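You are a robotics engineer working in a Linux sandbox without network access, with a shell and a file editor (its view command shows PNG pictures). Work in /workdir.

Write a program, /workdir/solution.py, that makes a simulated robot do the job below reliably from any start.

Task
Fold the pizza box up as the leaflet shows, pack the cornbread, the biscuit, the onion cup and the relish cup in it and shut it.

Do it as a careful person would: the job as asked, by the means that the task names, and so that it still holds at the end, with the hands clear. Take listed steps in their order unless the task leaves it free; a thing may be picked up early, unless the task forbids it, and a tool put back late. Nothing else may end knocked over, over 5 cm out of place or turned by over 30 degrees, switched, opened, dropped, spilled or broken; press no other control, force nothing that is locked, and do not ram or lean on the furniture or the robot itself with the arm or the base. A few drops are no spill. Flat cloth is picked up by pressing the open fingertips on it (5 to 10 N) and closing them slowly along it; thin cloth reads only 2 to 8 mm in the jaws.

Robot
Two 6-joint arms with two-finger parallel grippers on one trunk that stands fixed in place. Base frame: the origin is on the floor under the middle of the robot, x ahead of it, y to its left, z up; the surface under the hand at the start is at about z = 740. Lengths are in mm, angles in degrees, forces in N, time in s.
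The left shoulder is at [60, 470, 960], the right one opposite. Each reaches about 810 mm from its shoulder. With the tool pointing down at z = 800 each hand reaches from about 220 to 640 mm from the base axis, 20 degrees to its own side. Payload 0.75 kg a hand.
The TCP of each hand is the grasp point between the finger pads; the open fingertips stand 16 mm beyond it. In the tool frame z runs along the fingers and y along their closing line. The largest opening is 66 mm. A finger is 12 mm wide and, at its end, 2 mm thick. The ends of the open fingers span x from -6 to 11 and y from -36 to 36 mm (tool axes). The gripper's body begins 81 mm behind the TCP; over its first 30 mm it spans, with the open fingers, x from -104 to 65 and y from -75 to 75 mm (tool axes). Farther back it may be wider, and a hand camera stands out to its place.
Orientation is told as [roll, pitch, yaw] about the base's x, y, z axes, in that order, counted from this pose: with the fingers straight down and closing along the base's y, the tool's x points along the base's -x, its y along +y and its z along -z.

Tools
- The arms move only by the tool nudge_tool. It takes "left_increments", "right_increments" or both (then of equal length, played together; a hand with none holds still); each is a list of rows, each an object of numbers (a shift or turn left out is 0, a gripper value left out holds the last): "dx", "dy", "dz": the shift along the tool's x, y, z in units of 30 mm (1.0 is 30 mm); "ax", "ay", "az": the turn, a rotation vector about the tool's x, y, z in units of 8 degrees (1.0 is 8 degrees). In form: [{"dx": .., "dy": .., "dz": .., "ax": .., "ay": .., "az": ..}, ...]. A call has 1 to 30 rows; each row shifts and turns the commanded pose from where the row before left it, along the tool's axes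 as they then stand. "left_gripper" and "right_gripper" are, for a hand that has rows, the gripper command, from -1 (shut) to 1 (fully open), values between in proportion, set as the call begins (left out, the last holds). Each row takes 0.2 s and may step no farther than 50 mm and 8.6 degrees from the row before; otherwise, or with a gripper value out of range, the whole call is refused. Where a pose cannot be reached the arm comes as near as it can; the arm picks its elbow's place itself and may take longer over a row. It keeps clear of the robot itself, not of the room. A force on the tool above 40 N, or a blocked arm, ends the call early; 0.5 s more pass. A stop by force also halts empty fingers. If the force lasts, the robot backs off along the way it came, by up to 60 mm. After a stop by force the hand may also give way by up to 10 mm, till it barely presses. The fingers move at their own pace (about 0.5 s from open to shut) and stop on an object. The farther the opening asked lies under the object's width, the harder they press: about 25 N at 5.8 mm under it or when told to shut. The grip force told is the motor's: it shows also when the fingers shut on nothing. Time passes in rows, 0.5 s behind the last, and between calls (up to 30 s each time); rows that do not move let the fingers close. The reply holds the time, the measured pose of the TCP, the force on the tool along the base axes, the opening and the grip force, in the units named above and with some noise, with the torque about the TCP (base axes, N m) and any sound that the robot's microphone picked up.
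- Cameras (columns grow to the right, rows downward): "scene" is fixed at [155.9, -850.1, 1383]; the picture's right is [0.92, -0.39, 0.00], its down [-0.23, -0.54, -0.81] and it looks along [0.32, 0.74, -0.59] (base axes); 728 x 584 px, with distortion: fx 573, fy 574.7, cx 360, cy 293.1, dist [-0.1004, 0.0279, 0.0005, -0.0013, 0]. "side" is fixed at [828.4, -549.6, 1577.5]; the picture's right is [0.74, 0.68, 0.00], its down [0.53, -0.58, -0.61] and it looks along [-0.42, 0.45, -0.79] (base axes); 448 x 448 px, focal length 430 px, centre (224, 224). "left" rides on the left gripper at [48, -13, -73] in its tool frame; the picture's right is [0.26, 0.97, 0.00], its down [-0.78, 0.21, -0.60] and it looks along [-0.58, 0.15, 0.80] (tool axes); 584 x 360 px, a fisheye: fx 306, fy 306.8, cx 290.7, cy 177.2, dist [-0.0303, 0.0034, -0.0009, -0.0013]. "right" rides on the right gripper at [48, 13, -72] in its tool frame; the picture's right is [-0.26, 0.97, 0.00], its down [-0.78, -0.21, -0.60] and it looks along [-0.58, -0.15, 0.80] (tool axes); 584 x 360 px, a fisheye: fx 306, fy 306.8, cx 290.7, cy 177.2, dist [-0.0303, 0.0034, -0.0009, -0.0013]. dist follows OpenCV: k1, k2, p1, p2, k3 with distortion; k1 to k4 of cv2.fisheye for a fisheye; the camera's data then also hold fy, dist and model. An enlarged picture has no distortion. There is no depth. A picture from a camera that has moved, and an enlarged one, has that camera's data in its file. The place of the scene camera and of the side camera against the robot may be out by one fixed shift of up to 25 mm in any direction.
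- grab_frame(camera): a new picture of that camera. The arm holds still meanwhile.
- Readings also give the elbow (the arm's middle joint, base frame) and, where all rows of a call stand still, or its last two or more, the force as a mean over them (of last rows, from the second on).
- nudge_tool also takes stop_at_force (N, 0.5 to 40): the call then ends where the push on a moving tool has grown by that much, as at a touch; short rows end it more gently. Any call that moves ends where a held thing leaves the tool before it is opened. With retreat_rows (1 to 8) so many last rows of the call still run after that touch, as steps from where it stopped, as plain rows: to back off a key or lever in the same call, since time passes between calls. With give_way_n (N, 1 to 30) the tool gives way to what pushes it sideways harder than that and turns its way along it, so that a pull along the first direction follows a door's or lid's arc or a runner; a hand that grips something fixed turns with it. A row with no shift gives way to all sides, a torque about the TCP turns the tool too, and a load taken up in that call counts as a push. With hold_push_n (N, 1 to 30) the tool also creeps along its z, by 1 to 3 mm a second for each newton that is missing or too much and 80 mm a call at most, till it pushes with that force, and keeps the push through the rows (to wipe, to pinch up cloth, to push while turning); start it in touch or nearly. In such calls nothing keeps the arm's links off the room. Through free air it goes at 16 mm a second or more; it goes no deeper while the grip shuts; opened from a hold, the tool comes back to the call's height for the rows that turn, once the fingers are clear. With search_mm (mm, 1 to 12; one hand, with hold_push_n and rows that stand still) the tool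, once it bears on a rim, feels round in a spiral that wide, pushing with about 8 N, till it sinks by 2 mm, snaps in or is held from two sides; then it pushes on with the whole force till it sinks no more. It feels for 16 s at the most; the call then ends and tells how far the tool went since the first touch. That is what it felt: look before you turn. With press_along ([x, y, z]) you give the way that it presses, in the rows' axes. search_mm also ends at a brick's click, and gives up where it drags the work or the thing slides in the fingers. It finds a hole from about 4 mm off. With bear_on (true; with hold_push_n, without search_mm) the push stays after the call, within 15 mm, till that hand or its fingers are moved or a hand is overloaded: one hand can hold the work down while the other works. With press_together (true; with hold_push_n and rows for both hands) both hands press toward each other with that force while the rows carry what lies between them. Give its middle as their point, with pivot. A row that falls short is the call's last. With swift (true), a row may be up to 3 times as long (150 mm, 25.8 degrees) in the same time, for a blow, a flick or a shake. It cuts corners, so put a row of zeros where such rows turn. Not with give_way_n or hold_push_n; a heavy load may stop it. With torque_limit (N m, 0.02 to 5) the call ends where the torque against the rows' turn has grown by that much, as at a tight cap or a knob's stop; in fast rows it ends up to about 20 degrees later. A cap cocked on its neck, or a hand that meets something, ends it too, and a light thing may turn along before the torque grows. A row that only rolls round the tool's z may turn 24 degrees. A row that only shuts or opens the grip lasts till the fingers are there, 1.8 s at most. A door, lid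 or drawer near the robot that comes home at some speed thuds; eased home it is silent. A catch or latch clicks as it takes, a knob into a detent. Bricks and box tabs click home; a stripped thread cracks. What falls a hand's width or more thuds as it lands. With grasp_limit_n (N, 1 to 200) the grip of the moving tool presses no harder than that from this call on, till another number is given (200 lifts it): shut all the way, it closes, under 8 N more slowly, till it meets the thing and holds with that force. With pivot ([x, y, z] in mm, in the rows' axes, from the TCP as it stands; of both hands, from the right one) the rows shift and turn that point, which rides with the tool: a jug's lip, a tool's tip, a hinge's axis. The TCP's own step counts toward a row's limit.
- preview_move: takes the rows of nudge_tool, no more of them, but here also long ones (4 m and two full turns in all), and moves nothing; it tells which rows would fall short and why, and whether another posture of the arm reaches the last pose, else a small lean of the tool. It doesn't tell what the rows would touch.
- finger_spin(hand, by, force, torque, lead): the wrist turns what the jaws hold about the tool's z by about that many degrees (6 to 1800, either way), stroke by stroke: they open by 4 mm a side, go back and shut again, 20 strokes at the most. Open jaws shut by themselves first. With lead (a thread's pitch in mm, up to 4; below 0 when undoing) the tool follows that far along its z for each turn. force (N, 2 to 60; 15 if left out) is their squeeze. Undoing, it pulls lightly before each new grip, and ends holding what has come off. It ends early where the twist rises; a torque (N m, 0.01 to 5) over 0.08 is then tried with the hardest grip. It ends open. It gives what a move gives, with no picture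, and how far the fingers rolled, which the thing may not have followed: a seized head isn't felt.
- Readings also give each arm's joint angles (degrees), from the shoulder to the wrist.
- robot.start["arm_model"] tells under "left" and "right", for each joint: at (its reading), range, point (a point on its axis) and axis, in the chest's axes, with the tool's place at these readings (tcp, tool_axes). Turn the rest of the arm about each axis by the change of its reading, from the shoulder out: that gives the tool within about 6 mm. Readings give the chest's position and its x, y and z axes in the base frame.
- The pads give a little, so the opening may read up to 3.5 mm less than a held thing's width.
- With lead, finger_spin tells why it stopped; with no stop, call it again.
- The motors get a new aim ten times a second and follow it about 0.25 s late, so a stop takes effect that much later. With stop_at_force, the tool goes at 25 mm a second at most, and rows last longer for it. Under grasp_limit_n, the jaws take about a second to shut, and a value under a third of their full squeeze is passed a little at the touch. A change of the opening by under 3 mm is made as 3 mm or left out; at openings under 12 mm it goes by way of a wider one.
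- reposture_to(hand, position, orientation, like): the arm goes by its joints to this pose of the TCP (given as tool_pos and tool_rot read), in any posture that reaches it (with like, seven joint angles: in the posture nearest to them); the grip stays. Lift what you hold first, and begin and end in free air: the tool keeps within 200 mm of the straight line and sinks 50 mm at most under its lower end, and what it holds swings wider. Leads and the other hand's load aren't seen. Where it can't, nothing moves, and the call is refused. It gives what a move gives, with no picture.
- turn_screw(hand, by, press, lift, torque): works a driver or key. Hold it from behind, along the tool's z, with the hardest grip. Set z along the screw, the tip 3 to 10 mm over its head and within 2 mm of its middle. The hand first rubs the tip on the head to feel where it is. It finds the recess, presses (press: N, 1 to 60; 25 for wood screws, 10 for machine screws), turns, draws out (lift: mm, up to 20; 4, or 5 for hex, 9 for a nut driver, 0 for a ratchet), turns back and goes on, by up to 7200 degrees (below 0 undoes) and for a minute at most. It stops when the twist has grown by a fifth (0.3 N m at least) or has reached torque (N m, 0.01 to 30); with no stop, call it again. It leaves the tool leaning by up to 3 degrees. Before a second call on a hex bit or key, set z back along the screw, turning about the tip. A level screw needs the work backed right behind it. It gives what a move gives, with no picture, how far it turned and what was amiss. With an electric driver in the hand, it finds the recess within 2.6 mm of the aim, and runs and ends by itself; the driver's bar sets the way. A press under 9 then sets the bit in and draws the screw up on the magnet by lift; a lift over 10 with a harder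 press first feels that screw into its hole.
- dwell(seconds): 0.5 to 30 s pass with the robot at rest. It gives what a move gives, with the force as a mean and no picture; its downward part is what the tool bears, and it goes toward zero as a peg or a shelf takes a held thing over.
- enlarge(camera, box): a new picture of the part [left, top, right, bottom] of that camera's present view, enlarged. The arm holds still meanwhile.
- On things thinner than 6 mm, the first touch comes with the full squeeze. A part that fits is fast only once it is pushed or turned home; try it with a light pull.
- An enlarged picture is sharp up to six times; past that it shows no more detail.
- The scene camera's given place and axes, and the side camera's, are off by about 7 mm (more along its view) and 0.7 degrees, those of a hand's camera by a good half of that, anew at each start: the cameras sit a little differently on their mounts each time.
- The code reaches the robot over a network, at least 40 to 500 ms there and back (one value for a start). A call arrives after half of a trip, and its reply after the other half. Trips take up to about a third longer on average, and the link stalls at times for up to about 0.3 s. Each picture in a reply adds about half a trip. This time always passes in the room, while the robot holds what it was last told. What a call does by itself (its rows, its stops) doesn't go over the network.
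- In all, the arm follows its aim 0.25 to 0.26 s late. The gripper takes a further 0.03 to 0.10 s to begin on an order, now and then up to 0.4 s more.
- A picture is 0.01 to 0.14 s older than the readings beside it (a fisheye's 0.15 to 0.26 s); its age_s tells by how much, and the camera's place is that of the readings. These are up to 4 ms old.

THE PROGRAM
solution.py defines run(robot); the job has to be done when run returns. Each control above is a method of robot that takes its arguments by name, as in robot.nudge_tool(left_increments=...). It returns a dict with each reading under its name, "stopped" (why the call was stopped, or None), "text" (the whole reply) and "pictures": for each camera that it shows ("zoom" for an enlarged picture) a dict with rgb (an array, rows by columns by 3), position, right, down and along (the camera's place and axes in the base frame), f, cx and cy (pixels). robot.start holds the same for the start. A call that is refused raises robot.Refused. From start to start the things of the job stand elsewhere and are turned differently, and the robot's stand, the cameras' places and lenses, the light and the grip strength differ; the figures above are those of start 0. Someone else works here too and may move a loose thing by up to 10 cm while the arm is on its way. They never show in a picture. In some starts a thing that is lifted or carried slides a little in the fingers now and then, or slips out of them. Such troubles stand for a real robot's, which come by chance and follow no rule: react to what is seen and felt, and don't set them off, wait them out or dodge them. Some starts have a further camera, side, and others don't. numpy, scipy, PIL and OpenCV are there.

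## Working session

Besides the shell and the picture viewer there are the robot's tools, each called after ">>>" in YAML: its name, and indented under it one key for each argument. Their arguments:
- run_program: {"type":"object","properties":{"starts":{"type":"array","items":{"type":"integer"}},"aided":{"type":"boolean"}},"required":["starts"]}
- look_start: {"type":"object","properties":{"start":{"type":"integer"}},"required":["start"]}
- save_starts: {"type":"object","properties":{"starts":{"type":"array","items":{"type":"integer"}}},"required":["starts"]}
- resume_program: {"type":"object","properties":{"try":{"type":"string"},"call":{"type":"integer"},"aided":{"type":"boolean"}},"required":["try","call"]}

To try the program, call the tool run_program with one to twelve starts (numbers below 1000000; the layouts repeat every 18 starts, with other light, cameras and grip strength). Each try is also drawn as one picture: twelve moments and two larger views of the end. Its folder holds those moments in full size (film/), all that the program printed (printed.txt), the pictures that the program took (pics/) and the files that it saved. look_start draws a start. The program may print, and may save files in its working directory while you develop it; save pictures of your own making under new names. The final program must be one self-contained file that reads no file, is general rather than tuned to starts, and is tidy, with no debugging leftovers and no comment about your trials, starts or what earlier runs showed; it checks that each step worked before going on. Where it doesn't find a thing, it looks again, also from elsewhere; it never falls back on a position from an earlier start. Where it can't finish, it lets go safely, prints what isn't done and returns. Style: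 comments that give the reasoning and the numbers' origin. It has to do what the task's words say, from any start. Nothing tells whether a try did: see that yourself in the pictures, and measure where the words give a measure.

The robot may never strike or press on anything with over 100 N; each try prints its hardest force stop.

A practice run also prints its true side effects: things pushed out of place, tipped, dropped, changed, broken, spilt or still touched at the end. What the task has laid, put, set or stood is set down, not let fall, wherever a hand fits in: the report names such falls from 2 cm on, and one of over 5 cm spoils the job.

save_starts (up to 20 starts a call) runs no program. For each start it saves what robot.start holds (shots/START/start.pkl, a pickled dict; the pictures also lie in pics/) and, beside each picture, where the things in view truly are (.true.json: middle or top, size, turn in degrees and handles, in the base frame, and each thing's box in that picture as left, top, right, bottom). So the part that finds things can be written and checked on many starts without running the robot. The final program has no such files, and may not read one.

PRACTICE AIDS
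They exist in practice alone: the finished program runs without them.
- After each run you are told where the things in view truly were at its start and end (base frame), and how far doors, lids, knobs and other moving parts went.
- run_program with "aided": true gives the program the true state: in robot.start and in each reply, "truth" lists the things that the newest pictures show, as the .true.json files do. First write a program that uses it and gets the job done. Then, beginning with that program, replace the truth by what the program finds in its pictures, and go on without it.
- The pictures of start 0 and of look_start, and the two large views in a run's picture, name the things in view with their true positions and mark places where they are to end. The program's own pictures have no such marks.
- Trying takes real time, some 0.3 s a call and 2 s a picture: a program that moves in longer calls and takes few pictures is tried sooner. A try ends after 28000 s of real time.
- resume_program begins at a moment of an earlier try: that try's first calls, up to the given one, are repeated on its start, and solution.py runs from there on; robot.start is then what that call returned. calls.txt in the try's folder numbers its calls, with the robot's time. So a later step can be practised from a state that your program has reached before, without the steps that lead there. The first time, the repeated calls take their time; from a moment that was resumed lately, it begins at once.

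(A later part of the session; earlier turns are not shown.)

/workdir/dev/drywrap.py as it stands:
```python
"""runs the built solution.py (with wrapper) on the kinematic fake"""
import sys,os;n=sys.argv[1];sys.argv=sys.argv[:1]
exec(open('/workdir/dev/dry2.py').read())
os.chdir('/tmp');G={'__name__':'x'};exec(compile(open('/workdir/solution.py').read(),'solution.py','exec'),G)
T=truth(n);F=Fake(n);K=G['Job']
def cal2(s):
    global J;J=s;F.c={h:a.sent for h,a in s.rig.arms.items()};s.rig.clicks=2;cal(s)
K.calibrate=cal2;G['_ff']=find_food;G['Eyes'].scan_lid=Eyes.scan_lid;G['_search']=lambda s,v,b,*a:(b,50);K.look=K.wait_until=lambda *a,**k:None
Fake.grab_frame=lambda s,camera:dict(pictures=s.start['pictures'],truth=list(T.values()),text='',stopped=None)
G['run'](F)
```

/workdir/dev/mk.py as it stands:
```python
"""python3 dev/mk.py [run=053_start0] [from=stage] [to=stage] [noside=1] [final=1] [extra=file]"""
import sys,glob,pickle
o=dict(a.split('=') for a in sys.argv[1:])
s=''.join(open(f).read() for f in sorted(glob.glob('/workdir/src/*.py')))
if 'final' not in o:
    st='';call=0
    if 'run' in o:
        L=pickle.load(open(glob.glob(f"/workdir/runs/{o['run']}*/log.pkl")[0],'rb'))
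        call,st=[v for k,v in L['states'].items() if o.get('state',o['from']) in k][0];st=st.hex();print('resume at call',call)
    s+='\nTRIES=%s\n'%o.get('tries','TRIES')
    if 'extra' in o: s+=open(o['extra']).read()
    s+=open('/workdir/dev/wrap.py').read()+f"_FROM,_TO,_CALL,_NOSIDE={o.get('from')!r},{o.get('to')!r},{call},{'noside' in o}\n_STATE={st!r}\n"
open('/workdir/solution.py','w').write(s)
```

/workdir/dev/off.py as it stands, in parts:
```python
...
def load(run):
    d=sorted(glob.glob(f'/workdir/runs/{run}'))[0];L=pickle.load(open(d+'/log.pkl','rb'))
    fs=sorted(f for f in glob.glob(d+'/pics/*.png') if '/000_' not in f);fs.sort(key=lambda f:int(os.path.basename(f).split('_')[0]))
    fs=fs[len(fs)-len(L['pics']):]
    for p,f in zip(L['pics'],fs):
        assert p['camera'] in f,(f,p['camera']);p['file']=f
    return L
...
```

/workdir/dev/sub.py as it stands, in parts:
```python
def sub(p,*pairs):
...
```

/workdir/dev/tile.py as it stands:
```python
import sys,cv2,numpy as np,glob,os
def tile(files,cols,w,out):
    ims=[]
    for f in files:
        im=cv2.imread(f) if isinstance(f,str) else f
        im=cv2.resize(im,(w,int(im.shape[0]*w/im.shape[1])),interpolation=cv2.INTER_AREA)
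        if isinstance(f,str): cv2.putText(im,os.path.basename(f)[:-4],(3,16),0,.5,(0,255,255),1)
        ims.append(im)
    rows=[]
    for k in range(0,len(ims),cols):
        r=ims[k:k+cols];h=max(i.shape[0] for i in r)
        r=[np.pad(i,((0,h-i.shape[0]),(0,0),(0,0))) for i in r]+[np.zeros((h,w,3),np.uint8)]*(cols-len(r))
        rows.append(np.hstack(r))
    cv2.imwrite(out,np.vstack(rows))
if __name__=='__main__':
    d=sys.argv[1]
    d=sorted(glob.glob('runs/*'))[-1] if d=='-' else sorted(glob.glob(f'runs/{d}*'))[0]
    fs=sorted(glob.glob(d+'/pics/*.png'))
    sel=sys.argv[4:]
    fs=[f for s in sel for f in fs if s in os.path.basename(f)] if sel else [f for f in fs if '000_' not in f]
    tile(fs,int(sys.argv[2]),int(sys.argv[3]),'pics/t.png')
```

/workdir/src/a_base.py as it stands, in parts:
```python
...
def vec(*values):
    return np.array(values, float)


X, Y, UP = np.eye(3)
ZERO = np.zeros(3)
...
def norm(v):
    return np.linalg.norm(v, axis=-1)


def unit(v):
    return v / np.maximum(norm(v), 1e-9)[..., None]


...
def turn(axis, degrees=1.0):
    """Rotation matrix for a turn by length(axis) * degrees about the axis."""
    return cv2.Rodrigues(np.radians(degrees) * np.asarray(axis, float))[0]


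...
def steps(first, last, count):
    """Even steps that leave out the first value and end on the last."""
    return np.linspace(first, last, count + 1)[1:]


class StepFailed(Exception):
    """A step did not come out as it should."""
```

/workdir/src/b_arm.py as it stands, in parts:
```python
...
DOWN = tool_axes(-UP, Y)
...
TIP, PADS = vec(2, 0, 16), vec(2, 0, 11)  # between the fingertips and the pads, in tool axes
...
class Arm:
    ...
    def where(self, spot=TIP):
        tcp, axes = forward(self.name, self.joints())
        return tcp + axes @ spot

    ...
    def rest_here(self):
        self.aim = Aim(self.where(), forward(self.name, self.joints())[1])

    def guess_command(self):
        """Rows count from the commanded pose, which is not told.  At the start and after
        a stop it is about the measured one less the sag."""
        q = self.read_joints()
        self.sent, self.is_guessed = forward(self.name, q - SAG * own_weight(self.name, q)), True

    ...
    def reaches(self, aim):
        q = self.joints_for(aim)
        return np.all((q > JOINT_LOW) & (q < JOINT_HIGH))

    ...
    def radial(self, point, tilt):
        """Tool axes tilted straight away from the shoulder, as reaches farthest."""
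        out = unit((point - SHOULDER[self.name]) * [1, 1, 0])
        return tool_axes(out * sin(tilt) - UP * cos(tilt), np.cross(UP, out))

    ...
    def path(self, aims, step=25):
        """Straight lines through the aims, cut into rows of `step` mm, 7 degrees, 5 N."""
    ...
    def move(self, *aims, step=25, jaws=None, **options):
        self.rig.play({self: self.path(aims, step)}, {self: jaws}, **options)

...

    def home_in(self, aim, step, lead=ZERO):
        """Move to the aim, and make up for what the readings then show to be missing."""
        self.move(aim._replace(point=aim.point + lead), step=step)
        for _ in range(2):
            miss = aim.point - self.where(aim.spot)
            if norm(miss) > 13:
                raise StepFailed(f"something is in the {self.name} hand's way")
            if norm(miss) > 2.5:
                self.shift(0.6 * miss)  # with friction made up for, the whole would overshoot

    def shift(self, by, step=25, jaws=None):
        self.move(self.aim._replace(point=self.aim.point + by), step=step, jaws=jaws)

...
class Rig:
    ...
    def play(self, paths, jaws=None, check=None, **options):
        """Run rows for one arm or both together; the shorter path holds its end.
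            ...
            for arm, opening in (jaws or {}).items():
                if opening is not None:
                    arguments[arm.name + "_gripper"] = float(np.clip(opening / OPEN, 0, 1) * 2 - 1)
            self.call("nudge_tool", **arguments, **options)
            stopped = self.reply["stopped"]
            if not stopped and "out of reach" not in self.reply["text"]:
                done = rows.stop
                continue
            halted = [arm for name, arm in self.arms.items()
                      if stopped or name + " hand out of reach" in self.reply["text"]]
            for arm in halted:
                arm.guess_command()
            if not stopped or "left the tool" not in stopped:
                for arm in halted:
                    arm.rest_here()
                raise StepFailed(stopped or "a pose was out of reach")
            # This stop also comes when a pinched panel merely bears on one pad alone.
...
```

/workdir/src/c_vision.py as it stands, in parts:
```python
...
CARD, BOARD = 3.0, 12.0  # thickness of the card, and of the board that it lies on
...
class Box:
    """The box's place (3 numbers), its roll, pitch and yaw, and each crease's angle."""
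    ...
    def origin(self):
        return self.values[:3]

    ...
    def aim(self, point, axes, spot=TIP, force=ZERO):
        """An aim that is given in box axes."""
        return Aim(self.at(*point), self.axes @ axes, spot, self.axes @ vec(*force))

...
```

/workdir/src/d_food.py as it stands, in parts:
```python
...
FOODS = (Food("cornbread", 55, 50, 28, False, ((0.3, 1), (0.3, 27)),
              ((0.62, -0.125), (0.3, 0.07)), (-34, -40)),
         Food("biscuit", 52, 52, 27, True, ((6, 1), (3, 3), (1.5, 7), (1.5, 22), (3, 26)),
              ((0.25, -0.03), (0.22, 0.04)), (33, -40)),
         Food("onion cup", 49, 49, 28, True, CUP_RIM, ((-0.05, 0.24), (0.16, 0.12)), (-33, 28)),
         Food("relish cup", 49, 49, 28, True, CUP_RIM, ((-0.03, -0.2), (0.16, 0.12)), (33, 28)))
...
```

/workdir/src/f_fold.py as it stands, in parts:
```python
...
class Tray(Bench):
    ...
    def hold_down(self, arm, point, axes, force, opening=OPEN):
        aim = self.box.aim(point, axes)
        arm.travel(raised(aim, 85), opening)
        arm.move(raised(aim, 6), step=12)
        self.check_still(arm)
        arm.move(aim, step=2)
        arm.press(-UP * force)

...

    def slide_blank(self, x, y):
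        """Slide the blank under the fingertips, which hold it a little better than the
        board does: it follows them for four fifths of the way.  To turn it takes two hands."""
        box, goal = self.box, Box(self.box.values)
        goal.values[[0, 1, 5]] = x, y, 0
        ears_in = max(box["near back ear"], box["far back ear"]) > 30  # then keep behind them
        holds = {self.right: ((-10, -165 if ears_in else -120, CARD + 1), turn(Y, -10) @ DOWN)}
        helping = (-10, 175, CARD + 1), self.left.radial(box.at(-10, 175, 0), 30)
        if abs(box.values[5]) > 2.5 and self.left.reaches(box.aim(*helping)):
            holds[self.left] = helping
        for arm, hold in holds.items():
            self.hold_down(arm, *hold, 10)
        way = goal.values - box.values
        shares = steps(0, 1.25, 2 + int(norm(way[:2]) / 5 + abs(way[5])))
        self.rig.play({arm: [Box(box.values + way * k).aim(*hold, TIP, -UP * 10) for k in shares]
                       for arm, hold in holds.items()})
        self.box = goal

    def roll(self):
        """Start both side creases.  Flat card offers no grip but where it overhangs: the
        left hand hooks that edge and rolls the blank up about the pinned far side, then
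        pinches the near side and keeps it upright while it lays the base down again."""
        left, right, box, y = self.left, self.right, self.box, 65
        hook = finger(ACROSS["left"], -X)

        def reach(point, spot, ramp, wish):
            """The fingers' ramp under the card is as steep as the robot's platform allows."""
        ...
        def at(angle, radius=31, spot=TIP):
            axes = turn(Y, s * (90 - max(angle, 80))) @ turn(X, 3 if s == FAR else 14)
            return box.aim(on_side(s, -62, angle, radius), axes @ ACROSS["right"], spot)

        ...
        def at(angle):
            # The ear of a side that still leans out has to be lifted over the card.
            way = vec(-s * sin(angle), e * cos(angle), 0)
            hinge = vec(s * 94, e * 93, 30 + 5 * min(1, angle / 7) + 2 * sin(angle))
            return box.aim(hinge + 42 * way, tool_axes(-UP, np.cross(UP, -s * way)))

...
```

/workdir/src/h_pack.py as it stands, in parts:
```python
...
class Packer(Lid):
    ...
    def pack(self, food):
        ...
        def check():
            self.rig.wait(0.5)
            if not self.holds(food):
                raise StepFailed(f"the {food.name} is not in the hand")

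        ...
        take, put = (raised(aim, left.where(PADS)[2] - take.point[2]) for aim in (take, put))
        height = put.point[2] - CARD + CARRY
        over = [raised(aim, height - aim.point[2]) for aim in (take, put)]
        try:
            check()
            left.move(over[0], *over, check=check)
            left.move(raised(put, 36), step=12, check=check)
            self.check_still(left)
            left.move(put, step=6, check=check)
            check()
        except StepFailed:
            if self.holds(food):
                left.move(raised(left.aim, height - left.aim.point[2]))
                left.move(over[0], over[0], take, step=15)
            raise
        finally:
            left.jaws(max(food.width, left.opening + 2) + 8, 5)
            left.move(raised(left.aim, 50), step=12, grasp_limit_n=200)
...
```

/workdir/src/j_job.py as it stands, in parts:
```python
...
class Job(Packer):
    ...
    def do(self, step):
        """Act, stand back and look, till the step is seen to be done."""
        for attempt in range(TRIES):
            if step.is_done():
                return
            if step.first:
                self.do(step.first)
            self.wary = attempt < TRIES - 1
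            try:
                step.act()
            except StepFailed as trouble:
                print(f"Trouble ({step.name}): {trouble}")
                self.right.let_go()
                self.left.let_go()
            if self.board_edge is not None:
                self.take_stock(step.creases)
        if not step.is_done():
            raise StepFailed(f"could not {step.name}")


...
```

View /workdir/runs/063_start3/film.png

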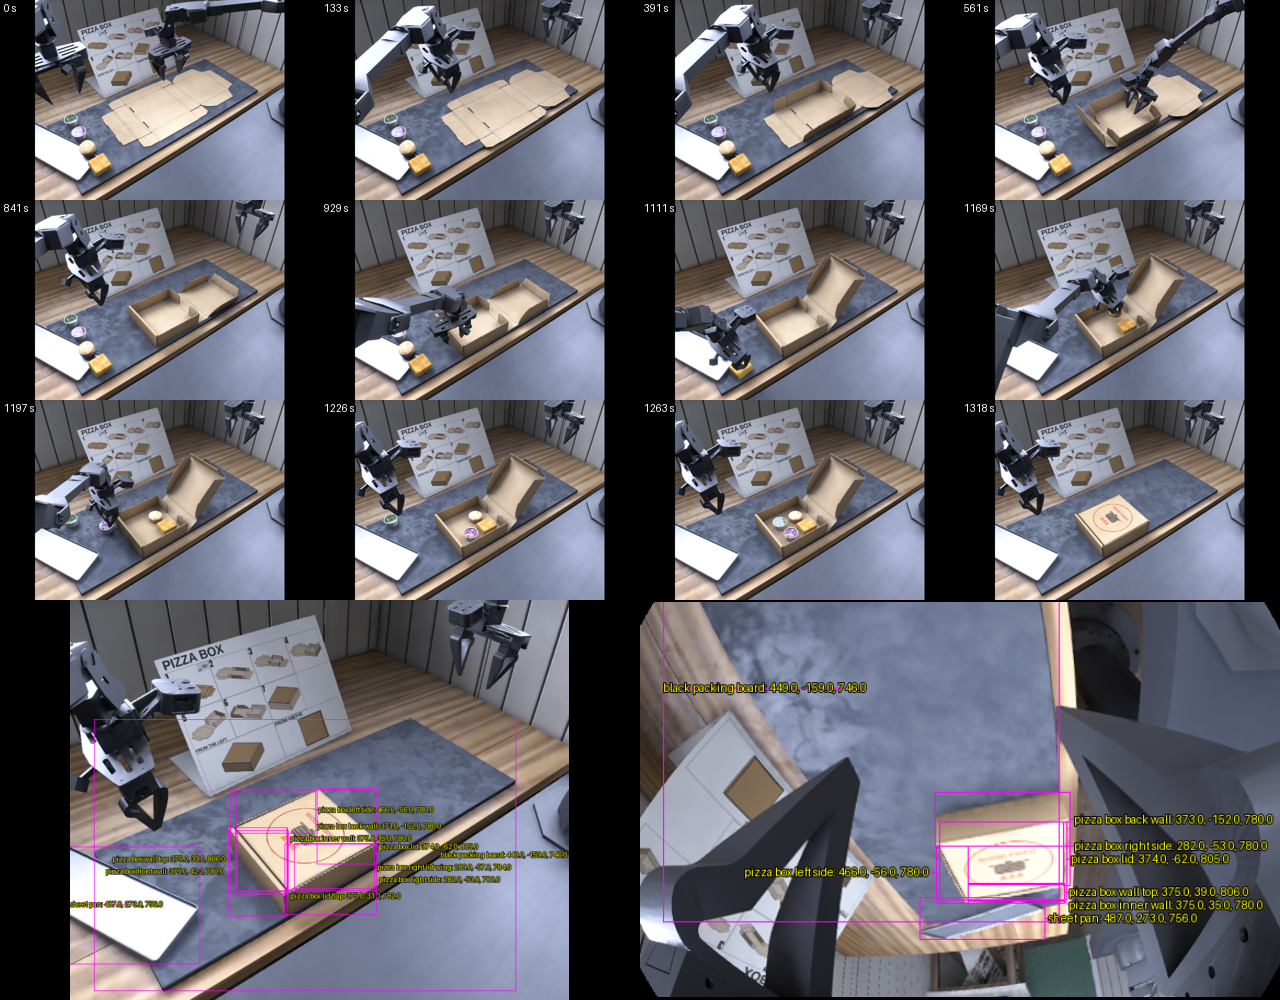

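```bash
cd /workdir; cat > dev/fc.py <<'EOF'
"""python3 dev/fc.py run first last food: calls with left hand and a food's truth"""
exec(open('/workdir/dev/off.py').read())
L=pickle.load(open(glob.glob('/workdir/runs/'+sys.argv[1])[0]+'/log.pkl','rb'));a,b=int(sys.argv[2]),int(sys.argv[3])
for c in sorted(L['calls']+L['pics'],key=lambda c:c['n']):
    if a<=c['n']<=b:
        t=[t for t in c.get('truth') or [] if sys.argv[4] in t['name']]
        if 'camera' in c and (not t or c['camera']!='left'): continue
        print(c['n'],'t%.1f'%c['clock'],c.get('camera') or '%s:%d'%c['line'][-1],*( (c['at']['left'],c['at']['left']-c['aims']['left'][0]) if 'at' in c else ()),'op',c['left_opening'],'f',c['left_grasp_force'],*([t[0]['centre'],t[0].get('tilt')] if t else []),(c['stopped'] or '')[:20])
EOF
python3 dev/fc.py 063_start3 600 616 corn; python3 dev/fc.py 063_start2 655 680 onion
```

```text
600 t1065.8 find_again:1597 [323.4 170.5 809.9] [-3.6  2.1 -4.4] op 65.9 f 0.1 [325.0, 173.0, 771.0] 10 
603 t1065.8 left op 65.9 f 0.1 [325.0, 173.0, 771.0] 10 
604 t1068.8 reach_for:1644 [324.4 170.6 794.3] [-1.9  3.  -3.6] op 65.9 f 0.2 [325.0, 173.0, 771.0] 10 
605 t1069.6 shift:319 [327.  168.6 796.7] [-0.4  2.7 -3.3] op 65.9 f 0.1 [325.0, 173.0, 771.0] 10 
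606 t1071.0 reach_for:1646 [324.8 168.1 772.4] [-2.6  2.1 -1.6] op 65.9 f 0.0 [325.0, 173.0, 771.0] 10 
607 t1074.0 pack:1663 [324.8 169.  771.1] [-2.5  3.1 -2.8] op 52.3 f 3.2 [322.0, 173.0, 771.0] 12 
608 t1075.0 pack:1669 [324.7 169.  770.9] [-2.6  3.1 -3. ] op 52.1 f 2.8 [322.0, 173.0, 771.0] 12 
609 t1077.3 pack:1670 [326.1 168.1 831.2] [-14.5 263.3  -8.9] op 23.1 f 0.0 [320.0, 175.0, 766.0] 0 stopped in row 3 (le
610 t1078.4 pack:1670 [327.  168.3 831.3] [-13.7 263.4  -8.8] op 6.1 f 0.0 [320.0, 175.0, 766.0] 0 
611 t1080.0 pack:1681 [341.  -77.4 838.8] [ 0.4 17.8 -1.2] op 58.0 f 0.0 [320.0, 175.0, 766.0] 0 
612 t1081.6 pack:1682 [343.5 -95.1 891.7] [2.9 0.1 1.6] op 58.0 f 0.1 [320.0, 175.0, 766.0] 0 
613 t1082.3 stand_back:1009 [343.6 -95.1 892.4] [3.  0.1 2.3] op 58.0 f 0.0 [320.0, 175.0, 766.0] 0 
614 t1083.1 stand_back:1010 [343.6 -95.2 892.6] [ 3.  -0.   2.5] op 58.0 f 0.0 [320.0, 175.0, 766.0] 0 
615 t1085.7 stand_back:1009 [374.6 182.7 991.8] [ 4.6 -1.4 -1. ] op 65.9 f 0.1 [320.0, 175.0, 766.0] 0 
616 t1086.5 stand_back:1010 [371.8 185.1 991. ] [ 1.8  0.9 -1.9] op 65.9 f 0.1 [320.0, 175.0, 766.0] 0 
655 t1216.0 find_again:1597 [482.9 212.1 806.1] [-1.8  0.7 -1.8] op 65.8 f 0.0 [480.0, 211.0, 766.0] 0 
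658 t1216.0 left op 65.8 f 0.0 [480.0, 211.0, 766.0] 0 
659 t1219.0 reach_for:1644 [483.1 212.8 790.5] [-1.7  0.8 -2.8] op 65.8 f 0.1 [480.0, 211.0, 766.0] 0 
660 t1219.9 shift:319 [483.8 212.8 791.4] [-2.   1.4 -3.7] op 65.8 f 0.1 [480.0, 211.0, 766.0] 0 
661 t1221.4 reach_for:1646 [483.9 213.1 766.9] [-2.   1.7 -2.5] op 65.8 f 0.2 [480.0, 211.0, 766.0] 0 
662 t1222.3 shift:319 [485.  212.8 768.2] [-1.4  2.1 -2.7] op 65.8 f 0.1 [480.0, 211.0, 766.0] 0 
663 t1225.7 pack:1663 [486.5 212.1 768.3] [ 0.1  1.4 -2.6] op 47.6 f 2.5 [483.0, 211.0, 766.0] 0 
664 t1226.9 pack:1669 [486.5 212.1 768.3] [ 0.1  1.4 -2.6] op 47.6 f 2.3 [483.0, 211.0, 766.0] 0 
665 t1230.8 pack:1670 [343.8 -23.9 836.2] [-1.4  1.6 -4.8] op 47.6 f 2.7 [339.0, -23.0, 833.0] 0 
666 t1232.1 pack:1671 [343.5 -23.4 802.6] [-1.7  2.1 -5.5] op 47.6 f 2.9 [339.0, -23.0, 799.0] 0 
669 t1232.1 left op 47.6 f 2.9 [339.0, -23.0, 799.0] 0 
670 t1235.8 pack:1673 [342.9 -22.7 763.8] [-2.4  2.8 -8.2] op 44.4 f 6.0 [339.0, -24.0, 769.0] 0 stopped in row 6 (le
671 t1237.0 pack:1673 [342.7 -22.4 763.9] [-2.6  3.1 -8.1] op 44.4 f 5.4 [338.0, -24.0, 769.0] 0 
672 t1237.9 pack:1673 [342.3 -21.9 764.1] [-2.9  3.7 -7.9] op 44.4 f 6.6 [338.0, -23.0, 769.0] 0 
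673 t1239.2 pack:1674 [342.1 -21.7 766.7] [-3.1  3.9 -5.3] op 44.4 f 5.1 [338.0, -23.0, 772.0] 1 
674 t1241.9 pack:1681 [341.9 -21.2 766.8] [-3.4  4.3 -5.2] op 56.7 f 0.1 [337.0, -23.0, 769.0] 0 
675 t1243.8 pack:1682 [344.1 -24.8 818.8] [-1.2  0.7 -3.3] op 56.7 f 0.0 [337.0, -23.0, 769.0] 0 
676 t1244.7 shift:319 [345.7  -9.2 823.1] [ 0.5  1.3 -3.9] op 56.7 f 0.1 [337.0, -23.0, 769.0] 0 
677 t1245.9 find_again:1597 [345.6  -8.7 823.6] [ 0.4  1.9 -3.4] op 56.7 f 0.1 [337.0, -23.0, 769.0] 0 
680 t1245.9 left op 56.7 f 0.1 [337.0, -23.0, 769.0] 0 
```

```bash
cd /workdir; cat > dev/putstat.py <<'EOF'
exec(open('/workdir/dev/off.py').read())
for d in sorted(glob.glob('/workdir/runs/'+sys.argv[1])):
    L=pickle.load(open(d+'/log.pkl','rb'));C=L['calls'];byn={c['n']:i for i,c in enumerate(C)}
    for s in L.get('stills',[]):
        i=byn.get(s['n']+1)
        if i and 'pack' in [l[0] for l in C[i]['line']]:
            j=i
            while C[j+1]['left_grasp_force']>1: j+=1
            e=lambda c:c['at']['left']-c['aims']['left'][0]
            t=min([t for t in C[j]['truth'] or [] if t['name'] in [f.name for f in FOODS]],key=lambda t:norm(vec(*t['centre'])-C[j]['at']['left']),default={})
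            print(d[-7:],t.get('name','')[:5],e(C[i-1]),e(C[j]),'op',C[i-1]['left_opening'],C[j]['left_opening'],'f',max(c['left_grasp_force'] for c in C[i:j+1]),t.get('centre'),t.get('tilt'))
EOF
python3 dev/putstat.py '063*'
```

```text
start10 cornb [ 0.3 -0.5 -5.8] [ 0.7 -1.9 -2. ] op 48.4 48.4 f 4.3 [344.0, -94.0, 769.0] 0
start10 biscu [-2.2 -1.3 -3.3] [-1.8 -2.2 -2. ] op 48.6 48.4 f 5.7 [408.0, -99.0, 768.0] 0
start10 onion [-2.2  0.2 -4.8] [-1.6 -0.7 -4.5] op 47.0 47.0 f 1.7 [343.0, -27.0, 769.0] 0
start10 relis [-1.6 -0.5 -5.4] [-1.2 -1.  -1.3] op 48.4 48.4 f 3.4 [409.0, -27.0, 769.0] 0
_start2 cornb [-4.   2.6 -4.5] [-3.9  1.5 -3.3] op 49.0 49.0 f 3.0 [335.0, -88.0, 769.0] 0
_start2 biscu [-4.3  0.9 -4.6] [-3.9 -0.4  0.4] op 48.6 48.6 f 5.5 [403.0, -97.0, 768.0] 0
_start2 onion [-1.7  2.1 -5.5] [-3.1  3.9 -5.3] op 47.6 44.4 f 6.6 [338.0, -23.0, 772.0] 1
_start2 relis [-0.9 -0.5 -3.2] [-2.1 -1.3 -1.5] op 46.2 45.8 f 3.8 [405.0, -28.0, 769.0] 0
_start3 cornb [-1.8 -0.3 -2.6] [-2.2 -0.9 -0.1] op 49.1 49.1 f 2.4 [335.0, -95.0, 769.0] 0
_start3 biscu [-3.2  0.  -3. ] [-2.4 -0.8 -1.1] op 48.9 49.1 f 3.5 [402.0, -94.0, 769.0] 0
_start3 onion [-3.1  0.3 -3. ] [-3.  -0.1 -3.3] op 45.6 44.9 f 3.0 [336.0, -26.0, 769.0] 0
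_start3 relis [-2.4  0.8 -3.7] [-2.  -0.7 -0.8] op 48.3 48.3 f 3.6 [404.0, -24.0, 769.0] 0
_start8 cornb [ 1.3  0.6 -1.9] [ 1.   0.6 -1.4] op 52.9 52.9 f 4.7 [342.0, -94.0, 769.0] 0
_start8 biscu [-0.1 -0.4 -2.7] [-0.2 -1.5 -0.3] op 48.6 48.9 f 4.6 [408.0, -102.0, 768.0] 0
_start8 onion [-0.3 -0.7 -3.3] [-0.3 -0.4 -1.7] op 46.2 46.2 f 4.1 [342.0, -32.0, 769.0] 0
_start8 relis [-0.9  0.3 -2.6] [-0.7 -0.5 -3.2] op 45.6 45.4 f 2.5 [408.0, -32.0, 769.0] 0
_start9 cornb [-1.5  0.1 -1.9] [-1.8 -0.6 -2.9] op 49.0 49.0 f 2.8 [344.0, -91.0, 769.0] 0
_start9 biscu [-1.5 -0.2 -2.4] [-2.1 -0.5  2.2] op 49.0 49.0 f 3.3 [411.0, -101.0, 768.0] 0
_start9 onion [-2.9  1.7 -3.9] [-2.2  0.2 -0.4] op 46.2 46.2 f 3.9 [344.0, -29.0, 769.0] 0
_start9 relis [-3.  -0.3 -1.7] [-3.9  0.7 -2.4] op 45.0 45.0 f 2.8 [408.0, -27.0, 769.0] 0
```

```bash
cd /workdir; cat > /tmp/e.py <<'EOF'
import sys; sys.path.insert(0,'/workdir/dev')
from sub import sub
sub('src/f_fold.py',
('    def slide_blank(','    def roll(self)'),'''    def slide_blank(self, x, y):
        """Slide the blank under the fingertips, which hold it a little better than the
        board does: after their first 3 mm it follows them for three quarters of the way.
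        To turn it takes two hands."""
        box, way = self.box, np.zeros(Box.SIZE)
        way[:2] = (x, y) - box.origin[:2]
        ears_in = max(box["near back ear"], box["far back ear"]) > 30  # then keep behind them
        holds = {self.right: ((-10, -165 if ears_in else -120, CARD + 1), turn(Y, -10) @ DOWN)}
        helping = (-10, 175, CARD + 1), self.left.radial(box.at(-10, 175, 0), 30)
        if abs(box.values[5]) > 2.5 and self.left.reaches(box.aim(*helping)):
            holds[self.left], way[5] = helping, -box.values[5]
        for arm, hold in holds.items():
            self.hold_down(arm, *hold, 10)
        self.box = Box(box.values + way)
        way[:2] += 3 * unit(way[:2])
        shares = steps(0, 1.3, 2 + int(norm(way[:2]) / 5 + abs(way[5])))
        self.rig.play({arm: [Box(box.values + way * k).aim(*hold, TIP, -UP * 10) for k in shares]
                       for arm, hold in holds.items()})

''')
sub('src/b_arm.py',
('''            halted = [arm for name''',None),'''            holds = {arm: [arm.aim] for arm in self.arms.values()}
            for name, arm in self.arms.items():
                if stopped or name + " hand out of reach" in self.reply["text"]:
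                    arm.guess_command()
                    arm.rest_here()
            if not stopped or "left the tool" not in stopped:
                raise StepFailed(stopped or "a pose was out of reach")
            # This stop also comes when a pinched panel merely bears on one pad alone.
            # Then go on, with both hands' pushes renewed.
            if check:
                check()
            done += int(stopped.split("row ")[1].split()[0]) - 1 if "row " in stopped else 0
            paths = {**holds, **paths}
''')
sub('src/h_pack.py',
'''            left.move(put, step=6, check=check)
''','''            left.move(put._replace(point=put.point + left.correction(left.aim)), step=6, check=check)
''')
sub('src/b_arm.py',
('    def home_in(','    def shift(self'),'''    def correction(self, aim):
        """With friction made up for already, the whole of what is missing would overshoot."""
        return 0.6 * (aim.point - self.where(aim.spot))

    def home_in(self, aim, step, lead=ZERO):
        """Move to the aim, and make up for what the readings then show to be missing."""
        self.move(aim._replace(point=aim.point + lead), step=step)
        for _ in range(2):
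            miss = norm(aim.point - self.where(aim.spot))
            if miss > 13:
                raise StepFailed(f"something is in the {self.name} hand's way")
            if miss > 2.5:
                self.shift(self.correction(aim))

''')
sub('src/j_job.py',
'''                self.do(step.first)
''','''                with suppress(StepFailed):  # a box that is not quite in place may still do
                    self.do(step.first)
''')
EOF
python3 /tmp/e.py; python3 dev/mk.py; python3 dev/drywrap.py 6 2>&1 | grep -v '^$' | cut -c1-300 | tail -4
```

```text
= pack onion cup   food 537 onion cup m0.50 err [-150. -214.   -1.] from [0. 0. 0.]
= ack relish cup   food 564 relish cup m0.50 err [-159. -183.   -1.] from [0. 0. 0.]
= shut lid == ALL DONE 593 real22
{'nudge_tool': 16, 'reposture_to': 0, 'scene': 0, 'side': 0, 'right': 0, 'left': 0, 'dwell': 0} cpu 22
```

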